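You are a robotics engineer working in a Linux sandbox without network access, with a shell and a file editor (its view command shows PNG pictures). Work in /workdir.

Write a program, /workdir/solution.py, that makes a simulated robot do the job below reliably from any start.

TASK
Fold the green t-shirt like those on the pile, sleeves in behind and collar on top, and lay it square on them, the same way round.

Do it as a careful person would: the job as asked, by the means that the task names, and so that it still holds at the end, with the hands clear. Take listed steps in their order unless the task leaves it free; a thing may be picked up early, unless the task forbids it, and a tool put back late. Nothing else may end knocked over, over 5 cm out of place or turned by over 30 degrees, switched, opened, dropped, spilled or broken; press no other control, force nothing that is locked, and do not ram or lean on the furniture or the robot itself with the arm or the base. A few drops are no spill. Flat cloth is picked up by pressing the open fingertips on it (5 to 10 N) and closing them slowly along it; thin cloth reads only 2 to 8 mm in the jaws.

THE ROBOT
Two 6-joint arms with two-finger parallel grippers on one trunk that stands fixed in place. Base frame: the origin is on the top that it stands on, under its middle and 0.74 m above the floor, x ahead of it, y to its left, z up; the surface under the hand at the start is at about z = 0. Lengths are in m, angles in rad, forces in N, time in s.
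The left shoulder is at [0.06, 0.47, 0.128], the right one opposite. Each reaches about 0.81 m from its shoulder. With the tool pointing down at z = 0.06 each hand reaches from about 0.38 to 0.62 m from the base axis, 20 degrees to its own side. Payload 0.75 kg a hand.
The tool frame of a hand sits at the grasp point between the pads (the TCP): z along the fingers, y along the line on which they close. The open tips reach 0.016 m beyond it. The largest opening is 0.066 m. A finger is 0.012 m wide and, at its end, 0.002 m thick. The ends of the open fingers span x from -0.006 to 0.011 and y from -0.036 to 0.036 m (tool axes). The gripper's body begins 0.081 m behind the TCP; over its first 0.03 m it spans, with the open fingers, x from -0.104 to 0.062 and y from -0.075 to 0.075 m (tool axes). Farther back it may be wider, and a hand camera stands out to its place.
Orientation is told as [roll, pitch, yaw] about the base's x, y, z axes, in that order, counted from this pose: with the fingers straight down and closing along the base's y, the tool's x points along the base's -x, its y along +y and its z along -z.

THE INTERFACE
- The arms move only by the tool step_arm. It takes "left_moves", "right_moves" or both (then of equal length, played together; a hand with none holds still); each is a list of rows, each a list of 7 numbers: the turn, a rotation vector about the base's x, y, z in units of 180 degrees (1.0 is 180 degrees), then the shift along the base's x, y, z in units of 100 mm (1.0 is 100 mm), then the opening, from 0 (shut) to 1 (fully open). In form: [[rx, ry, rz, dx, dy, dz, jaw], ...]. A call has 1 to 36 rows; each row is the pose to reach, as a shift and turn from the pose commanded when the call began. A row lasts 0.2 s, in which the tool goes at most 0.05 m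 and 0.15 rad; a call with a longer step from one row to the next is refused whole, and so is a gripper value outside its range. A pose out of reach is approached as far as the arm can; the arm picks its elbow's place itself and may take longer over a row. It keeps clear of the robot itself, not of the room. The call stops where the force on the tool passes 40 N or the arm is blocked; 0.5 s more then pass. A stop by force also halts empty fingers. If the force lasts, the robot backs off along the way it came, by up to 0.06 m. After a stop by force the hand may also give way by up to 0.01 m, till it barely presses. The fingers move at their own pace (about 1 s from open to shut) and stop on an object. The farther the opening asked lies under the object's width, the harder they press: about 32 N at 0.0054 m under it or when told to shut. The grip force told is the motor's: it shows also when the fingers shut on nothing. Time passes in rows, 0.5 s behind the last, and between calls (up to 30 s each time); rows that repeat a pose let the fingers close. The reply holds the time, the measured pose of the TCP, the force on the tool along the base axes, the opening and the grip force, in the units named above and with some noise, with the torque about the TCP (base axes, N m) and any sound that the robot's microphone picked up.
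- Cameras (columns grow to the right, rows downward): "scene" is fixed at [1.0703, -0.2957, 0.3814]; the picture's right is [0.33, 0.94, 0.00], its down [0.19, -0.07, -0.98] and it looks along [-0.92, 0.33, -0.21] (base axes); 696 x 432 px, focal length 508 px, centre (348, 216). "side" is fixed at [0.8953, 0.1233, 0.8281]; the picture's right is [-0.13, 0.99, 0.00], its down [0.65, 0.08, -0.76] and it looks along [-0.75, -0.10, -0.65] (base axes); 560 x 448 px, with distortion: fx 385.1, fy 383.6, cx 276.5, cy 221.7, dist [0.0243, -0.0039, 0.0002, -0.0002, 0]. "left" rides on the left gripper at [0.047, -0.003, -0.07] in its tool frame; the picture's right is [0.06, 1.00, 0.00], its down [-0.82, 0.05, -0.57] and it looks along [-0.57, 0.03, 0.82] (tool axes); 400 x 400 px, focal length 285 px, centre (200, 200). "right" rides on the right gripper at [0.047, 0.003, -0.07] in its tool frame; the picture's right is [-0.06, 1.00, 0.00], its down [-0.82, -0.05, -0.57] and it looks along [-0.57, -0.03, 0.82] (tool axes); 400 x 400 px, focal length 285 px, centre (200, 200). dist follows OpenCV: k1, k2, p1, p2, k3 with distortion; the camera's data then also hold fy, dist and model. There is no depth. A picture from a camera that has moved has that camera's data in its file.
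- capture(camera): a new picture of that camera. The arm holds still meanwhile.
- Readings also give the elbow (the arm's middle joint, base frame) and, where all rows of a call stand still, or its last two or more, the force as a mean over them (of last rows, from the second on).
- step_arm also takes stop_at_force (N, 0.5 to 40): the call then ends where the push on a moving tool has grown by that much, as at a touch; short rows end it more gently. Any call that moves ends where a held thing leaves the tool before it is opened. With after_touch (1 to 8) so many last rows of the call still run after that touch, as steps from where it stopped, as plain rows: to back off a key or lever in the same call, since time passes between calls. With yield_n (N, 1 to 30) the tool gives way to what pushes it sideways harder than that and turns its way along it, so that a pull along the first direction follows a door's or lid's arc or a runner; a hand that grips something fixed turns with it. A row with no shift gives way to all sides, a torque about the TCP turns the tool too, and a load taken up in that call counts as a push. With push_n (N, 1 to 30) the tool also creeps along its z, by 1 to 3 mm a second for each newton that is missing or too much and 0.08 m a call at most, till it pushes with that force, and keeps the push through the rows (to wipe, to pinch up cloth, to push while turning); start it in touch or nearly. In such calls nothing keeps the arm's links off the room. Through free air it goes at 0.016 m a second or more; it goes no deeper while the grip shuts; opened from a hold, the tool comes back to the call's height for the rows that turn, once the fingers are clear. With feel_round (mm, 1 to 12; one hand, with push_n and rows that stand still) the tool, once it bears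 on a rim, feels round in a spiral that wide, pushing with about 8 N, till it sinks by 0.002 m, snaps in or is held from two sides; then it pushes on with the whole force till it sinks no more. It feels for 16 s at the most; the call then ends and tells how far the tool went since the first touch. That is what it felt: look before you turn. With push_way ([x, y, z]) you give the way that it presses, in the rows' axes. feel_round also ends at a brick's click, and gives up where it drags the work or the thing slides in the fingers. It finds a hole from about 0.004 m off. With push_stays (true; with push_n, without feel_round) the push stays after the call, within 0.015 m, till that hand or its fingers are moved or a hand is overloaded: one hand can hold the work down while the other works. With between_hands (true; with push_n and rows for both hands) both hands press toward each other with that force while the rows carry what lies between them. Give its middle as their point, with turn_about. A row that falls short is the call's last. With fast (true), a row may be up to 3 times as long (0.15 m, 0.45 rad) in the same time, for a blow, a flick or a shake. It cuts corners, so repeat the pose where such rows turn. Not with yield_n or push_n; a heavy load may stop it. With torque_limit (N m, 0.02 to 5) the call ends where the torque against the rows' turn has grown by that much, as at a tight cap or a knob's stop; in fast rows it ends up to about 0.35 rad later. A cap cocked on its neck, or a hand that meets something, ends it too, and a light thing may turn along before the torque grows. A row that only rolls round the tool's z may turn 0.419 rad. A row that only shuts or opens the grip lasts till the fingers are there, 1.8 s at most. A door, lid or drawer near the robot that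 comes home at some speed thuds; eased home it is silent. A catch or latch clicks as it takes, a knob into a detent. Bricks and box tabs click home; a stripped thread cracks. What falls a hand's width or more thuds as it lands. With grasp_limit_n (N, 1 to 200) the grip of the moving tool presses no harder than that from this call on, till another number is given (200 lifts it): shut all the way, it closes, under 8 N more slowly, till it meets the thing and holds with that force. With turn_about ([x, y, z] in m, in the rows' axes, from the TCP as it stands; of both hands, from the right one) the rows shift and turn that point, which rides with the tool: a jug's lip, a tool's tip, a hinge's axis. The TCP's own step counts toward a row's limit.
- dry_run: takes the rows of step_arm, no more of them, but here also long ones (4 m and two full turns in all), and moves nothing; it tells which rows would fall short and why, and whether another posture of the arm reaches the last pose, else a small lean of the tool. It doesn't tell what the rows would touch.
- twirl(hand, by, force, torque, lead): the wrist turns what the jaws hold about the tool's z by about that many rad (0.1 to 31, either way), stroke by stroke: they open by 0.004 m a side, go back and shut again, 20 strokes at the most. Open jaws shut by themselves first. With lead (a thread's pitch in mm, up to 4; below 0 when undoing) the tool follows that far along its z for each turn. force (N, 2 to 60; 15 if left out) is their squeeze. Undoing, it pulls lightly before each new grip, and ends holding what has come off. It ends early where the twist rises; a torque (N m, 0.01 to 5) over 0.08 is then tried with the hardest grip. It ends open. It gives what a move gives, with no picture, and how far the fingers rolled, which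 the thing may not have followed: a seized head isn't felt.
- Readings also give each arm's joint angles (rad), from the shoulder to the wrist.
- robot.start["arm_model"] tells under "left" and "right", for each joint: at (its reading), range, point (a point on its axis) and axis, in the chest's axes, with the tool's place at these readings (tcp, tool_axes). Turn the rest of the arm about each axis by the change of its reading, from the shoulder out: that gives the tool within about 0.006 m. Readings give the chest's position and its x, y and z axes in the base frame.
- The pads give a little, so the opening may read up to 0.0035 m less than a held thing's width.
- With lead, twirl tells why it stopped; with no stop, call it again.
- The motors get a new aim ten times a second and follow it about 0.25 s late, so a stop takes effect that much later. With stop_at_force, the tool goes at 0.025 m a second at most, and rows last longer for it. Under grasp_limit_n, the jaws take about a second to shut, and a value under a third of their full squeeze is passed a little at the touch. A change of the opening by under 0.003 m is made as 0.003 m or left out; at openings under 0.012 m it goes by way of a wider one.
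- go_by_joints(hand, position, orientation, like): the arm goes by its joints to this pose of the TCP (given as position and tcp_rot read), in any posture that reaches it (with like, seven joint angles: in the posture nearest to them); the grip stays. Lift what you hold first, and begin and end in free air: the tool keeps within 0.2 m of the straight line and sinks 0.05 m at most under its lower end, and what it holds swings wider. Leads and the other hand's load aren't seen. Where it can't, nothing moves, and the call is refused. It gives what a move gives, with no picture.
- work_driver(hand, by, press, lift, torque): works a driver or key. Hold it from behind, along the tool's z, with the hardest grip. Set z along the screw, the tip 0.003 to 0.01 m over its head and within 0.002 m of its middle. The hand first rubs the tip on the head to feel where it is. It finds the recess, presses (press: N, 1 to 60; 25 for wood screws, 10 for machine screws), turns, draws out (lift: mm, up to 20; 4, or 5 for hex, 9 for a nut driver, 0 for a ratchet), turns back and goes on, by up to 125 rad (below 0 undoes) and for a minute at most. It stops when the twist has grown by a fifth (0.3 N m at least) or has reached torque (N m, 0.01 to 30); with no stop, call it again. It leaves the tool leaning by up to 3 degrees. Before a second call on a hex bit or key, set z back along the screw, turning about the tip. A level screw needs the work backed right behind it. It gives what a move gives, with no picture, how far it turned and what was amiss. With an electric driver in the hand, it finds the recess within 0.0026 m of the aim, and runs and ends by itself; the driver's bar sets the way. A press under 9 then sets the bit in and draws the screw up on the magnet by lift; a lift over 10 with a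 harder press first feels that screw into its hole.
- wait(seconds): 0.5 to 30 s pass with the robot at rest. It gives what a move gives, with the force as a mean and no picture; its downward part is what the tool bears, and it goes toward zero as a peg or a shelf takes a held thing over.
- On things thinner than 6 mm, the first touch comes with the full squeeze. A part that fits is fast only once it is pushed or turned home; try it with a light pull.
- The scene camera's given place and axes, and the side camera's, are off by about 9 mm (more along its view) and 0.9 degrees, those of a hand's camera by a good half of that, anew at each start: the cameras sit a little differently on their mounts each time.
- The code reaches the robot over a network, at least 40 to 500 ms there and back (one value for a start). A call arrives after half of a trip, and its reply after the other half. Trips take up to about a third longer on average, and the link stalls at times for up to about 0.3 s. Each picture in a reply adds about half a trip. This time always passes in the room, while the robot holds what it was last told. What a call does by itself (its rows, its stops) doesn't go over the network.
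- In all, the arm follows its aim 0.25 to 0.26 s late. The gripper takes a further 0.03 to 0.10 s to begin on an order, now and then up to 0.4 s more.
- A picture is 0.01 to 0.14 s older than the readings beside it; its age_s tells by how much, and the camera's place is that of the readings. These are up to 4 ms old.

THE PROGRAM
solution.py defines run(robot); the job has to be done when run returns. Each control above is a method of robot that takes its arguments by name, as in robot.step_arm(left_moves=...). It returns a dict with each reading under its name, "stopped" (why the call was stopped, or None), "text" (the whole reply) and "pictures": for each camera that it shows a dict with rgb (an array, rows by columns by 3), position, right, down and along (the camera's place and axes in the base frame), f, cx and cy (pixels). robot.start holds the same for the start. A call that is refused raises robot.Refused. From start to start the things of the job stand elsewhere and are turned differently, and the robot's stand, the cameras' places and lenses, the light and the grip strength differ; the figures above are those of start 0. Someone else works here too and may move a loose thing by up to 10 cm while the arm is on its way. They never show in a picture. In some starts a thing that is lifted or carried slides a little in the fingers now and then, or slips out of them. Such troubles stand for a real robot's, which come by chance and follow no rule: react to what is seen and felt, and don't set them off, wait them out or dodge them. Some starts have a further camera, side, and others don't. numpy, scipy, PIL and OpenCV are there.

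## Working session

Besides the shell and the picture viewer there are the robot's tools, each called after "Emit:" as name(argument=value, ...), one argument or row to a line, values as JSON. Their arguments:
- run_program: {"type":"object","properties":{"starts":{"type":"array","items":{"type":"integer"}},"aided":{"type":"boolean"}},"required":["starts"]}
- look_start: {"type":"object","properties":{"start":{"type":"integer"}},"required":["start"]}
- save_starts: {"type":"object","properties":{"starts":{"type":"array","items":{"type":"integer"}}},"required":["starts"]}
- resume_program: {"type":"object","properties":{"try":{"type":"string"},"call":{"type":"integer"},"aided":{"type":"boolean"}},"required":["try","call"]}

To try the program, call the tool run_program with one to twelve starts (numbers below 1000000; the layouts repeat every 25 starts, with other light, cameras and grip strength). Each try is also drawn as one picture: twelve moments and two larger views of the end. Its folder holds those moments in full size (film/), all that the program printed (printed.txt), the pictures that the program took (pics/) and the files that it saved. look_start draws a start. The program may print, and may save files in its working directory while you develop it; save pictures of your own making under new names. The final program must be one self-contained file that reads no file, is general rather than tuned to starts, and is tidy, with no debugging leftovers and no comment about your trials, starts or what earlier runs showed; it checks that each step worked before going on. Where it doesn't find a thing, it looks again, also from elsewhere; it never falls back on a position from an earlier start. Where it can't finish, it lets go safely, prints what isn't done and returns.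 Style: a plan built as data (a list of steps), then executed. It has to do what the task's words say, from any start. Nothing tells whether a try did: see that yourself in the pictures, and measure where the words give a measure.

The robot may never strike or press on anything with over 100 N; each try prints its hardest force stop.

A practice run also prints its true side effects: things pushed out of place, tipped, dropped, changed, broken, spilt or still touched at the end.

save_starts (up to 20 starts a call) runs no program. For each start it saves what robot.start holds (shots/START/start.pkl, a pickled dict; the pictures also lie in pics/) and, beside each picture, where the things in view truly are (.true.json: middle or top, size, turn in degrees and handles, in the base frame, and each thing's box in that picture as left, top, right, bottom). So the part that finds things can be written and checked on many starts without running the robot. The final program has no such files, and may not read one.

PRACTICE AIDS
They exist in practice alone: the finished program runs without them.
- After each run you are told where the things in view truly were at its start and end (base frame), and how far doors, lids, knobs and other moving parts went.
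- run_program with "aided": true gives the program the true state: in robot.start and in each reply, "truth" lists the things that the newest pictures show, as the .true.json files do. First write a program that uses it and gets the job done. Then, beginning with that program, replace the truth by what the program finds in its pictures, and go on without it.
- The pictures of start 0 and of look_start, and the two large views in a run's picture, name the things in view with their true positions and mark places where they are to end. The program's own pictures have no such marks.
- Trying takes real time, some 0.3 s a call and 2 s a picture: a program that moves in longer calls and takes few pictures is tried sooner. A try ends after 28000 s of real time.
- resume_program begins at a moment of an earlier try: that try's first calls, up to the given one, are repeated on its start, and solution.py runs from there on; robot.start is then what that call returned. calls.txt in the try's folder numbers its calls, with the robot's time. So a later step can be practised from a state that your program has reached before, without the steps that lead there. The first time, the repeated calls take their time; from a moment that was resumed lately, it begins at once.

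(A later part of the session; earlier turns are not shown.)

```bash
cd /workdir; wc -l src/*.py; cat src/i_fold.py
```

```text
  202 src/a_kin.py
  138 src/b_cam.py
  114 src/c_rig.py
   32 src/d_setup.py
  196 src/e_see.py
  179 src/f_hands.py
  152 src/g_pile.py
  148 src/h_unfold.py
  220 src/i_fold.py
  140 src/j_plan.py
 1521 total


# ------------------------------------------------------- folding and stacking
# Both folds are made in the air: the shirt hangs from the two ends of a crease, and is laid down so that what is
# beyond the crease comes to lie behind the front. First the lower half goes behind, then both sides with the sleeves.
# From then on one hand keeps hold of the loose layers at the collar end, until the shirt lies well on the pile; the
# other, on the pile's side, lets go of the lower end to push and to look.

# The lower half must reach up to the shoulders behind, to be held with them: so the fold may lie only so far under
# the middle of the print.
HALF_LENGTH, UNDER_PRINT, MOST_UNDER_PRINT = 0.22, np.array([0.075, 0.067]), 0.085
EDGE_HOLD, FOLD_HOLD, SHOULDER_HOLD = 0.012, 0.014, 0.028
# How far from the shirt's middle line the side crease is held: first at the collar end and at the lower end, and later
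# on. A pinch has its hold a little outside the spot where its inner fingertip comes down.
FIRST_GRIPS, NEXT_GRIP, TAKEN_IN = (0.081, 0.089), 0.078, 0.008
PARKING = np.array([0.592, 0.0])
MEETING, MEETING_SLACK = np.array([0.328, 0.029, 0.25]), np.array([0.012, 0.02, 0.4])
# Tracks of the fingertips: how far toward the held crease from the middle of where the shirt is to lie, how high
# over it, and how much the fingers lean back. The side fold goes out to lay the far side down, and returns over it;
# OUTWARD tells how much each of its stops belongs to the way out.
HALF_TRACK = np.array([(-0.14, 0.285, 0.0), (-0.14, 0.225, 0.0), (-0.02, 0.11, 0.1), (0.07, 0.03, 0.4),
                       (0.108, 0.016, 0.4)])
SIDE_TRACK = np.array([(0.046, 0.365, 0.3), (0.046, 0.335, 0.3), (-0.084, 0.195, 0.6), (-0.119, 0.185, 0.7),
                       (-0.033, 0.11, 0.35), (0.048, 0.03, 0.3), (NEXT_GRIP, 0.02, 0.3)])
OUTWARD = np.array([1.0, 1.0, 1.0, 1.0, 0.5, 0.1, 0.0])
# Over the pile, the hand that is stretched farther trails: what each hand adds on the way out and on the way back.
STACK_TRIMS = {"left": (0.007, 0.003), "right": (-0.017, -0.003)}
# How far off the pile's edges the shirt may lie after the first lay, the second and so on; and at the very end.
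STACK_SLACKS, FINAL_SLACK = (0.016, 0.018, 0.02, 0.022), 0.022


def pinch_crease(rig, spots, gaps, level, stations):
    """Pinch the ends of a crease with the free hands, closing across it, with room in the wrists to take it to each
    station: a place, and the way from the right hand to the left one there. Hands that are close lean toward each
    other to keep their bodies apart; more so where they face each other with their bulky sides."""
    span, yaws = spots["left"] - spots["right"], {}
    spins = np.unwrap([heading(span)] + [heading(line) for _, line in stations]) - heading(span)
    for hand in HANDS:
        outs = np.array([outward(hand, place) for place in [spots[hand]] + [place for place, _ in stations]])
        yaws[hand] = outs[0] + wrap(heading(SIDE[hand] * span) - outs[0])
        if np.abs(yaws[hand] + spins - outs).max() > 2.75:
            yaws[hand] = outs[0] + wrap(heading(-SIDE[hand] * span) - outs[0])
        if hand not in free_hands(rig):
            yaws[hand] = rig.aim[hand][YAW]
    inward = {hand: SIDE[hand] * towards(yaws[hand]) @ span < 0 for hand in HANDS}
    slants = {hand: (norm(span) < 0.22) * (0.15 + 0.2 * inward[hand] + 0.12 * all(inward.values())) for hand in HANDS}
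    poses = {}
    for hand in free_hands(rig):
        away, tip = towards(outward(hand, spots[hand])), at(spots[hand], level + 0.004)
        options = ((fingertips(tip, tilt * away - slant * SIDE[hand] * unit(span), yaws[hand], gaps[hand]), slant)
                   for tilt in (0.0, 0.12, 0.24, 0.36)
                   for slant in slants[hand] + np.array([0, -0.05, 0.1, -0.1, 0.2, 0.3]))
        poses[hand], slants[hand] = next((option for option in options if reachable(hand, option[0])), (None, 0.0))
    pinch(rig, poses)
    return Bar(rig, stations[0][1], slants=slants.values())


def lay_crease(bar, level, middle, way, tracks):
    """Hoist the cloth, turn it in the air and lay it down about this middle, with the held crease on `way`'s side."""
    lifts, lays, shares = {}, {}, (0.0, 0.33, 0.67) if abs(bar.spin) > 0.5 else ()
    bar.width += 0.012
    for hand, track in tracks.items():
        first, *stops = [(middle + along * way, level + z, 1.0, -lean * way) for along, z, lean in track]
        turn = [(bar.middle + share * (first[0] - bar.middle), first[1], share) for share in shares]
        lifts[hand] = [bar.pose(hand, *stop) for stop in [(bar.middle, bar.rig.aim[hand][Z] + 0.05, 0.0), *turn, first]]
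        lays[hand] = [bar.pose(hand, *stop) for stop in stops]
    bar.rig.move(lifts, STEADY, loaded=True)
    bar.rig.move(lays, [STEADY] * (len(lays["left"]) - 3) + [GENTLE] * 3, loaded=True)


def fold_in_half(job):
    """Take the side seams at mid-height, and lay the shirt down on its own lower half."""
    layout = flat_layout(job.shirt())
    job.demand(layout.is_open() and face_of(layout) == FRONT, "the shirt no longer lies flat", 0)
    job.facing = ALONG_X * np.sign(layout.up[0])
    u = np.clip(-HALF_LENGTH, *(layout.print_spot()[0] - UNDER_PRINT))
    spots = {layout.hand(side): layout.point(u, side * (layout.edge(side, u) - EDGE_HOLD)) for side in (1, -1)}
    middle = np.array([0.315, 0.0]) - 0.04 * job.side * left_of(job.facing)
    bar = pinch_crease(job.rig, spots, dict.fromkeys(HANDS, 0.04), 0.0, [(middle, ALONG_Y)])
    lay_crease(bar, 0.0, middle, -job.facing, dict.fromkeys(HANDS, HALF_TRACK))
    let_go(job.rig, {hand: -0.035 * job.facing for hand in HANDS}, 0.035)


def roles(job):
    """The hand for the collar end, and the one for the lower end."""
    return HANDS if job.side > 0 else HANDS[::-1]


def onto_pile(place, xy):
    """The nearest point where a fingertip can press without slipping off the pile."""
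    room = PILE_HALF - (0.012, 0.022)
    return place[:2] + np.clip(within(place, xy), -room, room) @ axes_2d(place[2])


def hold_of(job, layout, hand):
    """Where a hand's fingertips are in the shirt's axes, with v counted toward the held crease."""
    return within(layout.place, tip_of(job.rig.where(hand))[:2]) * (1, job.side)


def take_side_crease(job, layout, grips, stations):
    """Pinch the ends of the crease that has one side and its sleeve beyond it. Returns the bar, and where each hand
    has hold: how far up from the shirt's middle, and how far out."""
    rig, side, level, spots, gaps, holds = job.rig, job.side, PILE_HEIGHT * job.stacked, {}, {}, {}
    line = side * min(PILE_HALF[1], layout.edge(side, -layout.length / 2) - 0.025)
    for hand, u, grip in zip(roles(job), (layout.top(line) - SHOULDER_HOLD, layout.bottom(line) + FOLD_HOLD), grips):
        if hand in free_hands(rig):
            edge = layout.edge(side, u)
            inner = layout.point(u, side * min(grip - TAKEN_IN, edge - 0.022))
            u, v = within(layout.place, onto_pile(job.pile, inner) if job.stacked else inner) * (1, side)
            gaps[hand] = min(0.048, edge + EDGE_HOLD - v)
            spots[hand], holds[hand] = layout.point(u, side * (v + gaps[hand] / 2)), (u, v + TAKEN_IN)
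        else:
            spots[hand], holds[hand] = tip_of(rig.where(hand))[:2], hold_of(job, layout, hand)
    try:
        bar = pinch_crease(rig, spots, gaps, level, stations)
    finally:
        job.demand(all(tip_of(rig.aim[hand])[Z] > level - 0.02 for hand in HANDS), "a finger slid off the pile", 4)
    return bar, {hand: (u + layout.length / 2, v) for hand, (u, v) in holds.items()}


def lay_folded(job, bar, holds, middle, level, tracks):
    """Lay the shirt down from its side crease with both sides behind it, and free the hand at its lower end."""
    job.facing, way = job.side * bar.line, left_of(bar.line)
    lay_crease(bar, level, middle + np.mean([up for up, _ in holds.values()]) * job.facing, way, tracks)
    let_go(job.rig, {roles(job)[1]: 0.035 * way}, 0.035)


def fold_sides(job):
    """Fold the sides and sleeves behind, and put the shirt down beyond where the pile is to come."""
    layout = half_layout(job.shirt(0.01), job.facing)
    job.demand(layout.shirt.emblem_area > 0.001, "the shirt's front is not on top", 0)
    u, v = layout.print_spot()
    job.demand(abs(layout.length - 2 * PILE_HALF[0]) < 0.02 and layout.length + u < MOST_UNDER_PRINT,
               "the shirt is not folded at the right length", 5)
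    job.demand(abs(v) < 0.016, "the shirt's front is creased", 4)
    job.demand(min(layout.edge(side, 0.03 - layout.length) for side in (1, -1)) > 0.13, "a side is rolled in", 3)
    bar, holds = take_side_crease(job, layout, FIRST_GRIPS, [(PARKING, ALONG_Y), (MEETING[:2], ALONG_X)])
    lay_folded(job, bar, holds, PARKING, 0.0, dict.fromkeys(HANDS, np.maximum(SIDE_TRACK, (-0.113, 0.0, 0.0))))
    job.demand(see_parcel(job).lower_edge()[1] < 0.012, "the lower half bulges out", 5)


def fetch_pile(job):
    """Slide the pile to the middle between the arms, where both hands reach over it."""
    follow_pile(job, job.pile)
    if not job.pile_moved:
        job.pile_home = job.pile
    parked = PARKING + np.array(list(itertools.product((-0.105, -0.04, 0.025, 0.09), np.linspace(-0.125, 0.125, 15))))
    goal = MEETING + (0.0, -0.006 * job.side, math.pi * (job.side < 0))
    slide_pile(job, goal, MEETING_SLACK, np.vstack([FIXTURES, parked]))


def see_parcel(job):
    """The axes of the folded shirt, where it is parked or on the pile."""
    xy, level = (job.pile[:2], PILE_HEIGHT) if job.stacked else (PARKING - (0.05, 0.0), 0.0)
    views = survey(job.rig) if len(free_hands(job.rig)) > 1 else [overlook(job.rig, xy)]
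    layout = parcel_layout(search(job.rig, views, level + 0.016), job.facing)
    job.demand(layout.length < 2 * PILE_HALF[0] + 0.028, "the lower half has slipped out", 7)
    return layout


def stack_errors(job, layout):
    """How far the shirt reaches beyond the pile's edges: rows for the collar end, the lower end, the side of the held
    crease and the other side; each near both of its corners, but for the one that a holding hand hides."""
    u, v = within(job.pile, layout.shirt.outline).T * [[1], [job.side]]
    ends = [[(sign * u[np.abs(v - v.mean() - spot) < 0.008]).max(initial=0.0) - PILE_HALF[0] for spot in (0.05, -0.05)]
            for sign in (1, -1)]
    sides = [[(sign * v[np.abs(u - u.mean() - spot) < 0.008]).max(initial=0.0) - PILE_HALF[1] for spot in (0.07, -0.07)]
             for sign in (1, -1)]
    if len(free_hands(job.rig)) < 2:
        ends[0][0], sides[0][0] = ends[0][1], sides[0][1]
    return np.array(ends + sides)


def lies_square(job, layout, slack):
    """Whether edges, size and lower corners are the pile's, the print is in the middle and nothing sticks out."""
    errors, (u, v) = stack_errors(job, layout), within(job.pile, layout.shirt.emblem.mean(0))
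    sizes, outline = errors.reshape(2, 4).sum(1) / 2, within(job.pile, layout.shirt.outline)
    bare = max(np.linalg.norm(outline + PILE_HALF * (1, side), axis=1).min() for side in (1, -1))
    beyond = (np.abs(outline) - PILE_HALF).max()
    return max(beyond, abs(v), np.abs(np.r_[errors.ravel(), sizes]).max() - 0.003, bare - 0.014) < slack and u < 0


def stack_tracks(layout, side, holds, trims):
    """For each hand the track that allows for how much cloth hangs from it. If the held crease is not as far from
    the print as the pile's edge is from its middle, the crease and the print share the difference."""
    shift, tracks = 0.37 * (PILE_HALF[1] + 0.011 - layout.edge(side, 0.03 - layout.length)), {}
    for hand, (_, reach) in holds.items():
        spare, (out, back) = reach - NEXT_GRIP, trims[hand] + (-shift, shift)
        tracks[hand] = SIDE_TRACK + np.outer(OUTWARD, (out, spare, 0)) + np.outer(1 - OUTWARD, (back + spare, 0, 0))
    return tracks


def stack(job):
    """Lay the shirt on the pile, and lay it anew, allowing for how it came to lie, until it lies square."""
    up, trims = towards(job.pile[2]), {hand: np.array(trim) for hand, trim in STACK_TRIMS.items()}
    middle, inset, layout = job.pile[:2] - 0.007 * up, 0.0, see_parcel(job)
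    for slack in STACK_SLACKS:
        job.check_time()
        free = free_hands(job.rig)
        grip = NEXT_GRIP if len(free) > 1 else np.clip(hold_of(job, layout, roles(job)[0])[1], 0.07, 0.1)
        try:
            bar, holds = take_side_crease(job, layout, [grip - inset] * 2, [(job.pile[:2], job.side * up)])
        except Miss:
            let_go(job.rig, {hand: np.zeros(2) for hand in free})
            layout, inset = see_parcel(job), inset + 0.012
        else:
            lay_folded(job, bar, holds, middle, PILE_HEIGHT, stack_tracks(layout, job.side, holds, trims))
            job.stacked = True
            layout = see_parcel(job)
            _, lower, held, far = np.clip(stack_errors(job, layout), -0.02, 0.02)
            inward = np.clip(held[1] + job.side * within(job.pile, layout.shirt.emblem.mean(0))[1], -0.03, 0.03) / 4
            middle += 0.5 * (lower[0] - layout.length / 2 + PILE_HALF[0]) * up
            for hand, beyond in zip(roles(job), far):
                trims[hand] += (beyond + inward, -inward)
        if job.stacked and lies_square(job, layout, slack):
            let_go(job.rig, {roles(job)[0]: 0.035 * job.side * left_of(up)}, 0.035)
            layout = see_parcel(job)
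            if lies_square(job, layout, FINAL_SLACK):
                return
    raise Trouble("the shirt does not lie square on the pile")
```

```bash
cd /workdir; cat src/h_unfold.py src/j_plan.py
```

```text
# ----------------------------------------------------- laying the shirt flat

ALONG_X, ALONG_Y = np.eye(2)
BITE, HEM_HOLD, HEM_MISFIT, ROUNDS = 0.018, 0.288, 0.155, 18
TANGLED, WHOLE_PRINT = 0.066, 0.003  # areas
FRONT, UNKNOWN, BACK = 1, 0, -1
TRAIL_VIEW = ((0.22, 0.18, 0.45), (0.32, 0.0), 0.0)
# The two ways to lay the shirt down between the arms: the x of its hem, and the way up its body.
LAYS = ((0.145, ALONG_X), (0.59, -ALONG_X))
# Tracks of the fingertips. For shaking: x and height. For laying: distance from where the hem is to end, and height.
SHAKE_OUT = [(0.5, 0.51), (0.38, 0.41)] * 2 + [(0.63, 0.43)] * 2 + [(0.46, 0.285), (0.32, 0.145), (0.22, 0.02)]
TURN_OVER = [(0.05, 0.47)] * 2 + [(0.2, 0.315), (0.34, 0.185), (0.44, 0.285)]
LAY_DOWN = [(0.46, 0.47)] * 3 + [(0.29, 0.305), (0.14, 0.145), (0.04, 0.02), (0.0, 0.011)]


def hoist_and_drag(rig, hand):
    """Shake the shirt from one hand and draw it over the table, so that its lowest point trails; returns the way."""
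    start, end = np.array([0.175, -0.07 * SIDE[hand]]), np.array([0.495, 0.165 * SIDE[hand]])
    top, dip, middle, low = (upright(at(xy, z), rig.aim[hand][YAW]) for xy, z in (
        (start, 0.58), (start, 0.36), (0.6 * start + 0.4 * end, 0.5), (end, 0.18)))
    rig.move({hand: [changed(rig.aim[hand], z=0.15), top, dip, top, dip, top, top, middle, low]},
             [STEADY, BRISK] + [QUICK] * 4 + [STEADY] * 3)
    return unit(end - start)


def spread(job):
    """Stretch the shirt between both hands, shake it out and lay it down toward the robot."""
    bar, middle = Bar(job.rig, ALONG_Y), np.array([0.39, job.lane])
    bar.width = min(bar.width, 0.4)
    bar.hoist(middle, 0.49)
    while bar.width < 0.52 and bar.tension() < 4.5:
        bar.width += 0.025
        bar.go([(middle, 0.49)], STEADY)
    bar.width = norm(np.subtract(*bar.ends()))
    bar.go([(np.array([x, middle[1]]), z) for x, z in SHAKE_OUT], [QUICK] * 4 + [BRISK] * 2 + [0.045] * 3)


def spread_by_ends(job, shirt, scores, hoists, depth):
    """Hang the shirt from the best-scoring point of its outline and then from whatever hangs lowest, so many times
    in all, which finds two ends of it; then spread it by them."""
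    rig = job.rig
    point, inward = shirt.tip(scores - 3 * np.maximum(0, 0.17 - shirt.outline[:, 0]))
    for count in range(1, hoists + 3):
        hand, pose = best_pinch(point + (depth if count == 1 else BITE) * inward, inward, 0.048)
        pinch(rig, {hand: pose})
        way, free = hoist_and_drag(rig, hand), other(hand)
        rig.move({free: [view_pose(free, *TRAIL_VIEW)] * 2}, QUICK)
        trail = Footprint([rig.look(free)])
        if not trail.found:
            raise Trouble("lost sight of the shirt")
        point, inward = trail.tip(-trail.outline @ way)
        pose = pinch_pose(free, point + BITE * inward, inward, 0.045)[1]
        if count >= hoists and pose is not None and norm(point - rig.aim[hand][:2]) > 0.22:
            pinch(rig, {free: pose})
            return spread(job)
        release(rig)
    raise Trouble("found no two ends of the shirt")


def spread_again(job, shirt):
    """Spread the shirt by what hung lowest the last time and the point farthest from that."""
    lowest = shirt.tip(shirt.outline[:, 0])
    tips = [lowest, shirt.tip(np.linalg.norm(shirt.outline - lowest[0], axis=1))]
    options = [(math.inf, None)]
    for pair in (tips, tips[::-1]):
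        span = pair[0][0] - pair[1][0]
        spin = wrap(heading(ALONG_Y) - heading(span))
        costs, poses = zip(*(pinch_pose(hand, point + BITE * inward, inward, 0.045, to_turn=spin)
                             for hand, (point, inward) in zip(HANDS, pair)))
        if span[1] > -0.05 and norm(span) > 0.22:
            options.append((sum(costs) + abs(spin), poses))
    poses = min(options, key=lambda option: option[0])[1]
    if poses is None:
        raise Trouble("the ends of the shirt are out of reach")
    pinch(job.rig, dict(zip(HANDS, poses)))
    spread(job)


def hem_hold(corners, up, face):
    """The best way to take the hem's corners so that the shirt comes to lie face up: the poses, the lay, and whether
    that turns the shirt over; or None."""
    options = [(math.inf, None)]
    for pair, lay in itertools.product((corners, corners[::-1]), LAYS):
        span = pair[0] - pair[1]
        spin = wrap(heading(ALONG_Y) - heading(span))
        flips = bool(towards(heading(up) + spin) @ lay[1] < 0)
        ways = [unit(up - SIDE[hand] * unit(span)) for hand in HANDS]
        costs, poses = zip(*(pinch_pose(hand, corner + 0.016 * way, way, 0.04, 0.0, spin + flips * mirror_twist(way, span))
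                             for hand, corner, way in zip(HANDS, pair, ways)))
        if span[1] > -0.08 and abs(spin) < 2.3 and norm(span) > 0.2 and flips == (face != FRONT):
            options.append((sum(costs) + 0.5 * abs(spin), (dict(zip(HANDS, poses)), lay, flips)))
    return min(options, key=lambda option: option[0])[1]


def lay_by_hem(job, poses, lay, flips):
    """Let the shirt hang from the corners of its hem, and lay it down collar first."""
    pinch(job.rig, poses)
    hem, up, hem_line = np.array([lay[0], job.lane]), lay[1], poses["left"][:2] - poses["right"][:2]
    bar = Bar(job.rig, ALONG_Y, [flips * mirror_twist(jaw_line(poses[hand]), hem_line) for hand in HANDS])
    bar.width = HEM_HOLD
    stops = [(hem + distance * up, z) for distance, z in (LAY_DOWN if flips else TURN_OVER + LAY_DOWN)]
    bar.hoist(hem + 0.25 * up, 0.47)
    bar.go(stops, [BRISK] + [STEADY] * (len(stops) - 1))
    let_go(job.rig, {hand: 0.025 * SIDE[hand] * ALONG_Y - 0.035 * up for hand in HANDS}, 0.04)


def face_of(layout):
    """Which side of the body is up. A print right at the far end from the hem is on a part that has flopped over."""
    if layout.shirt.emblem_area < 0.0006:
        return BACK if layout.length > 0.33 else UNKNOWN
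    return FRONT if layout.print_spot()[0] < -0.06 else BACK


def lay_flat(job):
    """Work the shirt open until it lies flat and face up between the arms."""
    spreads = lays = misses = 0
    for count in range(ROUNDS):
        job.check_time()
        shirt = job.shirt()
        layout, (corners, up, misfit) = flat_layout(shirt), shirt.hem()
        lenience = count / ROUNDS
        if (face_of(layout) == FRONT and layout.is_open() and abs(layout.up[0]) > 0.95
                and shirt.emblem_area > WHOLE_PRINT * (1 - lenience / 2)
                and abs(layout.print_spot()[1]) < 0.022 * (1 + lenience)):
            return
        hold = hem_hold(corners, up, face_of(layout))
        try:
            if hold and misfit < HEM_MISFIT and shirt.area > TANGLED and lays < 5:
                spreads, lays = 0, lays + (1 if layout.length > 0.33 or spreads else 2)
                lay_by_hem(job, *hold)
            elif spreads % 3 and shirt.area > TANGLED:
                spreads += 1
                spread_again(job, shirt)
            elif spreads:
                spreads = 1
                spread_by_ends(job, shirt, shirt.outline[:, 0], 1, BITE)
            else:
                spreads, lays = 1, 0
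                heaped = shirt.area < TANGLED  # a heap's outline looks wider than it is
                reach = np.linalg.norm(shirt.outline - shirt.centre, axis=1)
                spread_by_ends(job, shirt, reach, 1 + heaped, BITE * (1 + heaped + min(misses, 2)))
            misses = 0
        except Trouble as trouble:
            spreads, misses = 0, misses + isinstance(trouble, Miss)
        release(job.rig)
    raise Trouble("could not get the shirt to lie flat")


# ------------------------------------------------------------------- the job

TIME_LIMIT, MAX_SETBACKS = 2400.0, 8


class OutOfTime(Exception):
    """The job has taken too long."""


class Job:
    """What the steps know and hand on to each other."""

    def __init__(self, robot):
        self.rig, self.setbacks, self.views = Rig(robot), 0, []
        self.pile = self.pile_home = self.side = self.lane = self.facing = self.seen = None
        self.pile_moved = self.stacked = False

    def shirt(self, z=0.006):
        """The shirt's footprint on the level z; the last pictures serve if the arms have not moved since."""
        fresh = self.seen is not None and self.seen[0] is self.rig.reading
        shirt = search(self.rig, self.seen[1] if fresh else survey(self.rig), z)
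        self.seen = self.rig.reading, shirt.views
        return shirt

    def check_time(self):
        if self.rig.reading["t"] > TIME_LIMIT:
            raise OutOfTime("the time is up")

    def demand(self, holds, complaint, patience):
        """Insist on something; a matter of neatness only up to so many setbacks (0: always)."""
        if not holds and not 0 < patience <= self.setbacks:
            raise Trouble(complaint)


def calibrate_arms(job):
    job.views += tour(job.rig)
    error, matches = calibrate(job.views)
    job.demand(matches > 60, "too little to be seen for calibrating the arms", 1)
    job.rig.set_error(error)
    job.rig.top = {hand: top_tones([view for view in job.views if view.hand == hand]) for hand in HANDS}
    job.views = [job.rig.adjusted(view) for view in job.views]


def find_pile(job):
    """Find the pile, and choose the y at which the shirt can be laid out clear of it."""
    views, job.views = job.views or survey(job.rig), []
    job.pile, pile = see_pile(job.rig, views, False)
    job.pile_home, job.side = job.pile, -np.sign(job.pile[1])
    room = np.abs(pile.outline[pile.outline[:, 0] < 0.45, 1]).min(initial=1.0)
    job.lane = np.sign(job.pile[1]) * np.clip(room - 0.31, -0.04, 0.0)


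def clear_lane(job):
    """Before another try at folding: the shirt comes off the pile, and the pile goes back to its place."""
    if not job.pile_moved:
        return
    job.check_time()
    rig, shirt = job.rig, job.shirt(0.03)
    if job.stacked or clearance(job.pile, shirt.outline) < 0.01:
        away = np.array([0.33, -0.25 * np.sign(job.pile_home[1])])
        point, inward = shirt.tip(-np.linalg.norm(shirt.outline - away, axis=1))
        spot = point + 0.02 * inward
        hand, pose = best_pinch(spot, inward, 0.045, PILE_HEIGHT * (clearance(job.pile, spot[None]) < 0))
        pinch(rig, {hand: pose})
        rig.move({hand: [upright(at(xy, z), pose[YAW]) for xy, z in ((spot, 0.5), (away, 0.55), (away, 0.15))]})
        release(rig)
        shirt, job.stacked = job.shirt(), False
    follow_pile(job, job.pile)
    send_pile_home(job, np.vstack([FIXTURES, shirt.outline[::6]]))


def return_pile(job):
    if job.pile_moved:
        follow_pile(job, job.pile)
        send_pile_home(job)


def let_all_go(job):
    release(job.rig)


def clear_hands(job):
    park(job.rig, *HANDS)


Step = namedtuple("Step", "task action back_to")
PLAN = [
    Step("calibrate the arms", calibrate_arms, calibrate_arms),
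    Step("find the pile", find_pile, find_pile),
    Step("clear the space between the arms", clear_lane, clear_lane),
    Step("lay the shirt flat, face up", lay_flat, clear_lane),
    Step("fold its lower half behind", fold_in_half, clear_lane),
    Step("fold its sides and sleeves behind", fold_sides, clear_lane),
    Step("slide the pile between the arms", fetch_pile, fetch_pile),
    Step("lay the shirt on the pile", stack, clear_lane),
    Step("slide the pile back to its place", return_pile, return_pile),
    Step("take the hands clear", clear_hands, clear_hands),
]
# What is done before giving up, so that nothing is left held or out of place.
WIND_UP = [let_all_go, return_pile, clear_hands]


def attempt(job, action):
    """Do one action; returns what went wrong, if anything."""
    try:
        action(job)
    except (Trouble, OutOfTime, job.rig.robot.Refused) as trouble:
        return trouble
    return None


def execute(job):
    """Work through the plan, going back as it says after a setback; returns the steps that are left undone."""
    index = 0
    while index < len(PLAN) and job.setbacks <= MAX_SETBACKS:
        step = PLAN[index]
        trouble = attempt(job, step.action)
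        if trouble is None:
            index += 1
            continue
        print(f"setback in '{step.task}': {trouble}")
        if isinstance(trouble, OutOfTime):
            break
        job.setbacks += 1
        attempt(job, let_all_go)
        if not isinstance(trouble, Miss):
            index = [earlier.action for earlier in PLAN].index(step.back_to)
    return PLAN[index:]


def run(robot):
    job = Job(robot)
    undone = execute(job)
    if undone:
        for action in WIND_UP:
            attempt(job, action)
    for step in undone:
        print("not done:", step.task)
```

```bash
cd /workdir; cat src/e_see.py src/f_hands.py
```

```text
# ---------------------------------------------------------- seeing the cloth

TABLE_GRID = Grid((-0.05, -0.72), (0.84, 0.72), 0.002)
GREEN, YELLOW, ORANGE, BARE, ANY = range(5)
PILE_HEIGHT, PILE_HALF = 0.042, np.array([0.1145, 0.0945])
# The flat shirt: hem to collar, and half of the body's and of the collar's width.
SHIRT_LENGTH, BODY_HALF, COLLAR_HALF = 0.42, 0.152, 0.047


def tones(rgb):
    """Logarithms of red over green and blue over green, and of the brightness."""
    logs = np.log(cv2.GaussianBlur(rgb.astype(np.float32), (0, 0), 0.8) + 4)
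    return logs[..., 0] - logs[..., 1], logs[..., 2] - logs[..., 1], logs[..., 1]


def top_tones(views):
    """The tones of the bare top as one camera shows them: it fills most of the brighter parts of its pictures."""
    shown = [np.stack(tones(view.rgb), -1)[view.clear > 0][::16] for view in views]
    return np.median([np.median(t[t[:, 2] > np.percentile(t[:, 2], 30)], axis=0) for t in shown], axis=0)


def sort_colours(view):
    """Masks of the green cloth, the yellow print, the pile's orange and the bare top in a hand camera's picture."""
    red, blue, light = tones(view.rgb)
    bare = (np.abs(red - view.top[0]) < 0.14) & (np.abs(blue - view.top[1]) < 0.17) & (light > view.top[2] - 0.9)
    table = [np.median(t[bare]) for t in (red, blue, light)] if bare.sum() > 2000 else view.top
    margin = np.interp(light, (4.8, 5.45), (0.27, 0.13))  # colours pale in bright light
    red, blue, light = red - table[0], blue - table[1], light - table[2]
    green = (red < -margin) & (blue + 0.55 * red < 0.08) & (light > -2.6)
    yellow = (blue < -0.45) & (red > -0.15) & (red < 0.3) & (light > -1.2)
    orange = ~yellow & (red > 0.19) & (blue < -0.12) & (light > -2.0)
    return green, yellow, orange, ~green & ~yellow & ~orange & (light > -1.05), np.ones_like(green)


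def votes(views, z):
    """For each colour and each cell of the level z, how many pictures show the cell in that colour."""
    counts = np.zeros((5, *TABLE_GRID.shape))
    for view in views:
        uv = view.project(TABLE_GRID.points(z)).astype(np.float32)
        for count, mask in zip(counts, sort_colours(view)):
            count += cv2.remap(np.float32(mask & (view.clear > 0)), uv, None, cv2.INTER_LINEAR) > 0.5
    return counts


def disc(radius):
    return cv2.getStructuringElement(cv2.MORPH_ELLIPSE, (2 * radius + 1, 2 * radius + 1))


def patch(mask, weight):
    """The connected part of the mask that holds the most weight, without its holes."""
    mask = cv2.morphologyEx(np.uint8(mask), cv2.MORPH_CLOSE, disc(2))
    labels, count = ndimage.label(cv2.morphologyEx(mask, cv2.MORPH_OPEN, disc(1)))
    weights = np.bincount(labels.ravel(), weight.ravel(), count + 1)[1:]
    return ndimage.binary_fill_holes(labels == 1 + weights.argmax()) if count and weights.max() > 0 else labels < 0


class Footprint:
    """Cloth of these colours with its outline on the level z, put together from several pictures."""

    def __init__(self, views, z=0.006, colours=(GREEN,)):
        counts, grid = votes(views, z), TABLE_GRID
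        own = counts[list(colours)].sum(0)
        mask = patch(2 * (own + counts[YELLOW]) > counts[:ANY].sum(0), own > 0)
        self.views, self.points, self.emblem = views, grid.xy[mask], grid.xy[mask & (counts[YELLOW] > own)]
        self.area, self.emblem_area = len(self.points) * grid.cell ** 2, len(self.emblem) * grid.cell ** 2
        self.found = self.area > 0.004
        hidden = grid.xy[(cv2.dilate(np.uint8(mask), disc(2)) > 0) & (counts[ANY] == 0)]
        self.whole = self.found and len(hidden) < 20
        if self.found:
            self.centre, self.unseen = self.points.mean(0), hidden[len(hidden) // 2] if len(hidden) else None
            contour = max(cv2.findContours(np.uint8(mask), cv2.RETR_EXTERNAL, cv2.CHAIN_APPROX_NONE)[0], key=len)
            self.outline = grid.metres(contour[:, 0])

    def tip(self, scores):
        """The best-scoring point of the outline, and the way from it into the cloth."""
        point = self.outline[np.argmax(scores)]
        return point, unit(self.points[np.linalg.norm(self.points - point, axis=1) < 0.05].mean(0) - point)

    def hem(self, depth=0.12, rough=0.0, spread=180):
        """The end that looks most like the lower edge of a flat body, within so many degrees of a rough heading: its
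        two corners, the way from it up the body, and the share by which the cloth there differs from a rectangle."""
        points, cell, width = self.points[::3], 3 * TABLE_GRID.cell ** 2, 2 * BODY_HALF
        options = []
        for angle in rough + np.radians(np.arange(-spread, spread, 2)):
            u, v = axes_2d(angle) @ points.T
            end = np.sort(u)[round(0.01 * width / cell)] - 0.01
            band = u < end + depth
            middle = np.median(v[band])
            inside = (band & (u > end) & (np.abs(v - middle) < BODY_HALF)).sum()
            options.append((1 + (band.sum() - 2 * inside) * cell / (width * depth), angle, end, middle))
        misfit, angle, end, middle = min(options)
        u, v = axes_2d(angle) @ self.outline.T
        corners = [self.outline[np.argmax(side * v - u + (np.hypot(u - end, v - middle - side * BODY_HALF) < 0.08))]
                   for side in (1, -1)]
        return corners, towards(angle), misfit

    def collar(self, up, middle):
        """The middle between the collar's two points at the end that `up` leads to, looked for near the line
        through `middle`."""
        u, v = axes_2d(heading(up)) @ (self.outline - middle).T
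        across = np.arange(-0.13, 0.13, 0.001)
        top = ndimage.gaussian_filter1d([u[np.abs(v - a) < 0.002].max(initial=u.min()) for a in across], 1.5)
        tries = np.arange(-0.05, 0.05, 0.001)[:, None]
        outer, points, inner = (np.interp(tries + share * COLLAR_HALF * np.array([1, -1]), across, top)
                                for share in (1.45, 0.95, 0.4))
        dips = np.minimum(points - inner, 0.012).sum(1) + 0.5 * np.minimum(points - outer, 0.008).sum(1)
        best = np.argmax(ndimage.gaussian_filter1d(dips, 2.0) + 0.2 * points.min(1))
        return middle + points[best].mean() * up + tries[best] * left_of(up)

    def box(self, rough):
        """The rectangle that holds nearly all of the cloth: its place (x, y, a heading near the rough one),
        half its length and width, and how far any cloth sticks out of it."""
        boxes = []
        for angle in rough + np.radians(np.arange(-35, 35, 0.5)):
            low, high = np.percentile(self.points[::3] @ axes_2d(angle).T, (1.5, 98.5), axis=0)
            boxes.append((np.r_[(low + high) / 2 @ axes_2d(angle), angle], (high - low) / 2 / 0.97))
        place, half = min(boxes, key=lambda box: box[1].prod())
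        return place, half, (np.abs(within(place, self.outline)) - half).max()


def within(place, points):
    """The points in the axes of a place (x, y, heading)."""
    return (points - place[:2]) @ axes_2d(place[2]).T


class Layout:
    """The axes of the shirt as it lies flat: from the middle of its collar, u points up the body and v across."""

    def __init__(self, shirt, collar, hem):
        self.shirt, self.collar, self.hem = shirt, collar, hem
        self.length, self.up = norm(collar - hem), unit(collar - hem)
        self.place, self.across = np.r_[collar, heading(self.up)], left_of(self.up)
        self.u, self.v = within(self.place, shirt.outline).T

    def point(self, u, v):
        return self.collar + u * self.up + v * self.across

    def print_spot(self):
        return within(self.place, self.shirt.emblem.mean(0))

    def hand(self, side):
        """The hand on the side where v has this sign."""
        return "left" if side * self.across[1] > 0 else "right"

    def edge(self, side, u, band=0.01):
        """How far out the cloth reaches on one side, about the level u."""
        return (side * self.v[np.abs(self.u - u) < band]).max(initial=0.0)

    def top(self, v):
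        return self.u[np.abs(self.v - v) < 0.003].max(initial=-self.length)

    def bottom(self, v):
        return self.u[np.abs(self.v - v) < 0.003].min(initial=0.0)

    def lower_edge(self):
        """The slope of the lower edge's middle part, and how far that bends from a straight line."""
        across = (self.v.max() + self.v.min()) / 2 + np.linspace(-0.06, 0.06, 25)
        edge = np.array([self.bottom(v) for v in across])
        line = np.polyfit(across, edge, 1)
        return line[0], np.abs(edge - np.polyval(line, across)).max()

    def is_open(self):
        """Whether the whole body lies spread out, however the sleeves may lie."""
        edges = np.array([[self.edge(side, u) for side in (1, -1)] for u in (-0.23, -0.27, -0.32)])
        return (abs(self.length - SHIRT_LENGTH) < 0.055 and np.abs(edges - BODY_HALF).max() < 0.035
                and edges.sum(1).min() > 0.265 and min(self.edge(side, -0.12) for side in (1, -1)) > 0.125)


def flat_layout(shirt):
    corners, up, _ = shirt.hem()
    hem = np.mean(corners, axis=0)
    return Layout(shirt, shirt.collar(up, hem), hem)


def half_layout(shirt, facing):
    """The axes of the shirt when it is folded in half, its collar roughly facing that way; the fold is its hem."""
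    axes = axes_2d(heading(shirt.hem(0.04, heading(facing), 20)[1]))
    u, v = axes @ shirt.points.T
    end = np.percentile(u, 0.5)
    fold = np.array([end, np.percentile(v[u < end + 0.03], (0.3, 99.7)).mean()]) @ axes
    return Layout(shirt, shirt.collar(axes[0], fold), fold)


def parcel_layout(shirt, facing):
    """The axes of the folded shirt: through the print, and halfway between along its sides and square to its end."""
    def through_print(up):
        middle = place[:2] + (shirt.emblem.mean(0) - place[:2]) @ left_of(up) * left_of(up)
        return Layout(shirt, middle + half[0] * up, middle - half[0] * up)

    if shirt.emblem_area < 0.001:
        raise Trouble("the shirt's front is not on top")
    place, half, _ = shirt.box(heading(facing))
    slope = through_print(towards(place[2])).lower_edge()[0]
    return through_print(towards(place[2] - np.clip(slope / 2, -0.1, 0.1)))


# ------------------------------------------------------ looking and pinching

CLOTH = 0.0035
SURVEY_VIEW = ((0.34, 0.18, 0.57), (0.35, 0.07), 2.9)
SEARCH_SPOTS = [(x, y * side) for x, y in ((0.35, 0.35), (0.55, 0.2), (0.2, 0.2), (0.5, 0.5)) for side in (1, -1)]


def other(hand):
    return HANDS[1 - HANDS.index(hand)]


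def free_hands(rig):
    return [hand for hand in HANDS if rig.aim[hand][GAP] > 0]


def nearest(hands, xy):
    return min(hands, key=lambda hand: norm(xy - SHOULDER[hand][:2]))


def rise(rig, hands, z=0.13):
    """Take the hands that are near the table straight up, without haste."""
    low = [hand for hand in hands if rig.aim[hand][Z] < z - 0.02]
    if low:
        rig.move({hand: [changed(rig.aim[hand], z=z)] for hand in low})


def park(rig, *hands):
    """Take these hands out of the way, unless they hold the shirt."""
    away = [hand for hand in free_hands(rig) if hand in hands and norm(rig.aim[hand][:3] - home(hand)[:3]) > 0.05]
    if away:
        rise(rig, away)
        rig.move({h: [changed(rig.aim[h], z=max(rig.aim[h][Z], 0.25)), home(h)] for h in away}, QUICK)


def survey(rig):
    """A picture from each hand of the table between the arms."""
    rise(rig, HANDS)
    rig.move({hand: [view_pose(hand, *SURVEY_VIEW)] * 2 for hand in HANDS}, QUICK)
    return [rig.look(hand) for hand in HANDS]


def overlook(rig, xy):
    """A picture of this place from above, or from as nearly above it as a free hand can get."""
    hand = nearest(free_hands(rig), xy)
    back = unit(SHOULDER[hand][:2] - xy)
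    poses = (looking(hand, at(xy + pull * back, 0.53), xy, 2.8 * SIDE[hand], 0.8) for pull in np.arange(0, 0.6, 0.04))
    pose = next((pose for pose in poses if pose is not None), None)
    if pose is not None:
        if SIDE[hand] * (pose[1] - rig.aim[other(hand)][1]) < 0.3:
            park(rig, other(hand))
        rise(rig, [hand], 0.19)
        rig.move({hand: [pose] * 2}, QUICK)
    return rig.look(hand)


def search(rig, views, z, colours=(GREEN,)):
    """The footprint of cloth in these pictures; looks from other places too until all of it has been seen."""
    cloth = Footprint(views, z, colours)
    for spot in np.array(SEARCH_SPOTS):
        if cloth.whole:
            break
        spot = (cloth.centre + cloth.unseen) / 2 if cloth.found else spot
        cloth = Footprint(cloth.views + [overlook(rig, spot)], z, colours)
    if not cloth.found:
        raise Trouble("cannot see the " + ("pile" if ORANGE in colours else "green shirt"))
    return cloth


def pinch_pose(hand, xy, closing, gap, z=0.0, to_turn=0.0):
    """Fingertips on the level z about xy, closing as nearly that way as they can, with room in the wrist to turn
    by so much afterwards; and a cost for the compromise."""
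    out = outward(hand, xy)
    wanted = nearest_yaw(heading(closing) + math.pi / 2, out - to_turn / 2)
    options = [(math.inf, None)]
    for swing in (0.0, 0.2, -0.2, 0.4, -0.4, 0.6, -0.6, 0.9, -0.9, 1.2, -1.2):
        along = towards(nearest_yaw(wanted + swing, out))
        for lean in np.arange(0.0, 0.8, 0.05):
            pose = fingertips(at(xy, z), lean * along, wanted + swing, gap)
            if reachable(hand, pose) and reachable(hand, changed(pose, z=z + 0.05)):
                options.append((abs(swing) + 0.7 * lean, pose))
                break
    return min(options, key=lambda option: option[0])


def best_pinch(xy, closing, gap, z=0.0):
    """The hand that pinches best there, and its pose."""
    options = {hand: pinch_pose(hand, xy, closing, gap, z) for hand in HANDS}
    hand = min(HANDS, key=lambda h: options[h][0] + 0.3 * norm(xy - SHOULDER[h][:2]))
    return hand, options[hand][1]


def mirror_twist(closing, crease):
    """How far a wrist must turn for its jaws to become their own mirror image about the crease."""
    return -wrap(2 * (heading(closing) - heading(crease)))


def jaw_line(pose):
    return towards(pose[YAW] + math.pi / 2)


def pinch(rig, poses):
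    """Press the open fingertips on the cloth and close them slowly along it."""
    if any(pose is None for pose in poses.values()):
        raise Trouble("the cloth is out of reach")
    park(rig, *(hand for hand in HANDS if hand not in poses))
    rise(rig, poses)
    rig.move({h: [changed(p, p[:2] + (0.0, 0.07 * SIDE[h]), p[Z] + 0.15), changed(p, z=p[Z] + 0.06),
                  changed(p, z=p[Z] + 0.035)] for h, p in poses.items()}, (QUICK, STEADY, GENTLE))
    rig.move({h: [changed(p, z=p[Z] + 0.004)] for h, p in poses.items()}, SLOW, loaded=True)
    rig.play({h: [rig.aim[h]] * 4 + [changed(rig.aim[h], gap=0.0)] for h in poses}, push_n=7)
    for _ in range(2):
        if any(rig.gap(hand) > 0.02 for hand in poses):
            rig.play({h: [changed(rig.aim[h], gap=0.0)] for h in poses}, loaded=True)
    for hand, pose in poses.items():
        rig.aim[hand][GAP] = 0.0
        if tip_of(pose)[Z] < PILE_HEIGHT / 2:
            rig.touches[hand].append(tip_of(rig.aim[hand])[Z] - CLOTH)
    if any(rig.gap(hand) < 0.001 for hand in poses):
        raise Miss("the fingers shut on nothing")


def let_go(rig, ways, gap=0.03):
    """Open these hands, and draw each one its way out of the cloth."""
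    rig.play({hand: [changed(rig.aim[hand], gap=gap)] for hand in ways}, loaded=True)
    rig.move({h: [changed(rig.aim[h], rig.aim[h][:2] + way, rig.aim[h][Z] + 0.015, gap)] for h, way in ways.items()},
             GENTLE, loaded=True)


def release(rig):
    """Set down whatever the hands still hold, and lift them clear."""
    shut = [hand for hand in HANDS if rig.aim[hand][GAP] < 0.015]
    try:
        high = [hand for hand in shut if rig.gap(hand) > 0.001 and rig.aim[hand][Z] > 0.16]
        if high:
            rig.move({hand: [changed(rig.aim[hand], z=0.14)] for hand in high})
    finally:
        if shut:
            let_go(rig, {hand: np.zeros(2) for hand in shut}, 0.04)
        rise(rig, HANDS)


def upright(position, yaw):
    """A pose with shut fingers that point down."""
    return np.r_[position, 0.0, 0.0, yaw, 0.0]


class Bar:
    """Both hands holding the cloth, their fingertips moved like the ends of a level bar that comes to point along
    `line` (from the right hand to the left one). Each wrist turns with the bar, and by its twist on top of that;
    each hand leans toward the other by its slant."""

    def __init__(self, rig, line, twists=(0.0, 0.0), slants=(0.0, 0.0)):
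        self.rig, self.line = rig, line
        self.twists, self.slants = dict(zip(HANDS, twists)), dict(zip(HANDS, slants))
        self.yaws = {hand: rig.aim[hand][YAW] for hand in HANDS}
        left, right = self.ends()
        self.middle, self.width = (left + right) / 2, norm(left - right)
        self.spin = wrap(heading(line) - heading(left - right))

    def ends(self):
        return [tip_of(self.rig.where(hand))[:2] for hand in HANDS]

    def pose(self, hand, middle, z, share=1.0, lean=np.zeros(2)):
        way = SIDE[hand] * towards(heading(self.line) - (1 - share) * self.spin)
        tip, yaw = at(middle + self.width / 2 * way, z), self.yaws[hand] + share * (self.spin + self.twists[hand])
        return fingertips(tip, fitted(hand, fingertips(tip, lean - self.slants[hand] * way, yaw))[LEAN], yaw)

    def go(self, stops, pace, loaded=True):
        self.rig.move({hand: [self.pose(hand, *stop) for stop in stops] for hand in HANDS}, pace, loaded)

    def hoist(self, middle, z):
        self.go([(self.middle, 0.065, 0.0), ((self.middle + middle) / 2, 0.025 + 0.6 * z, 0.5), (middle, z)],
                (STEADY, BRISK, BRISK), loaded=False)

    def tension(self):
        forces = np.subtract(self.rig.reading["right_force"], self.rig.reading["left_force"])
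        return forces[:2] @ self.line / 2
```

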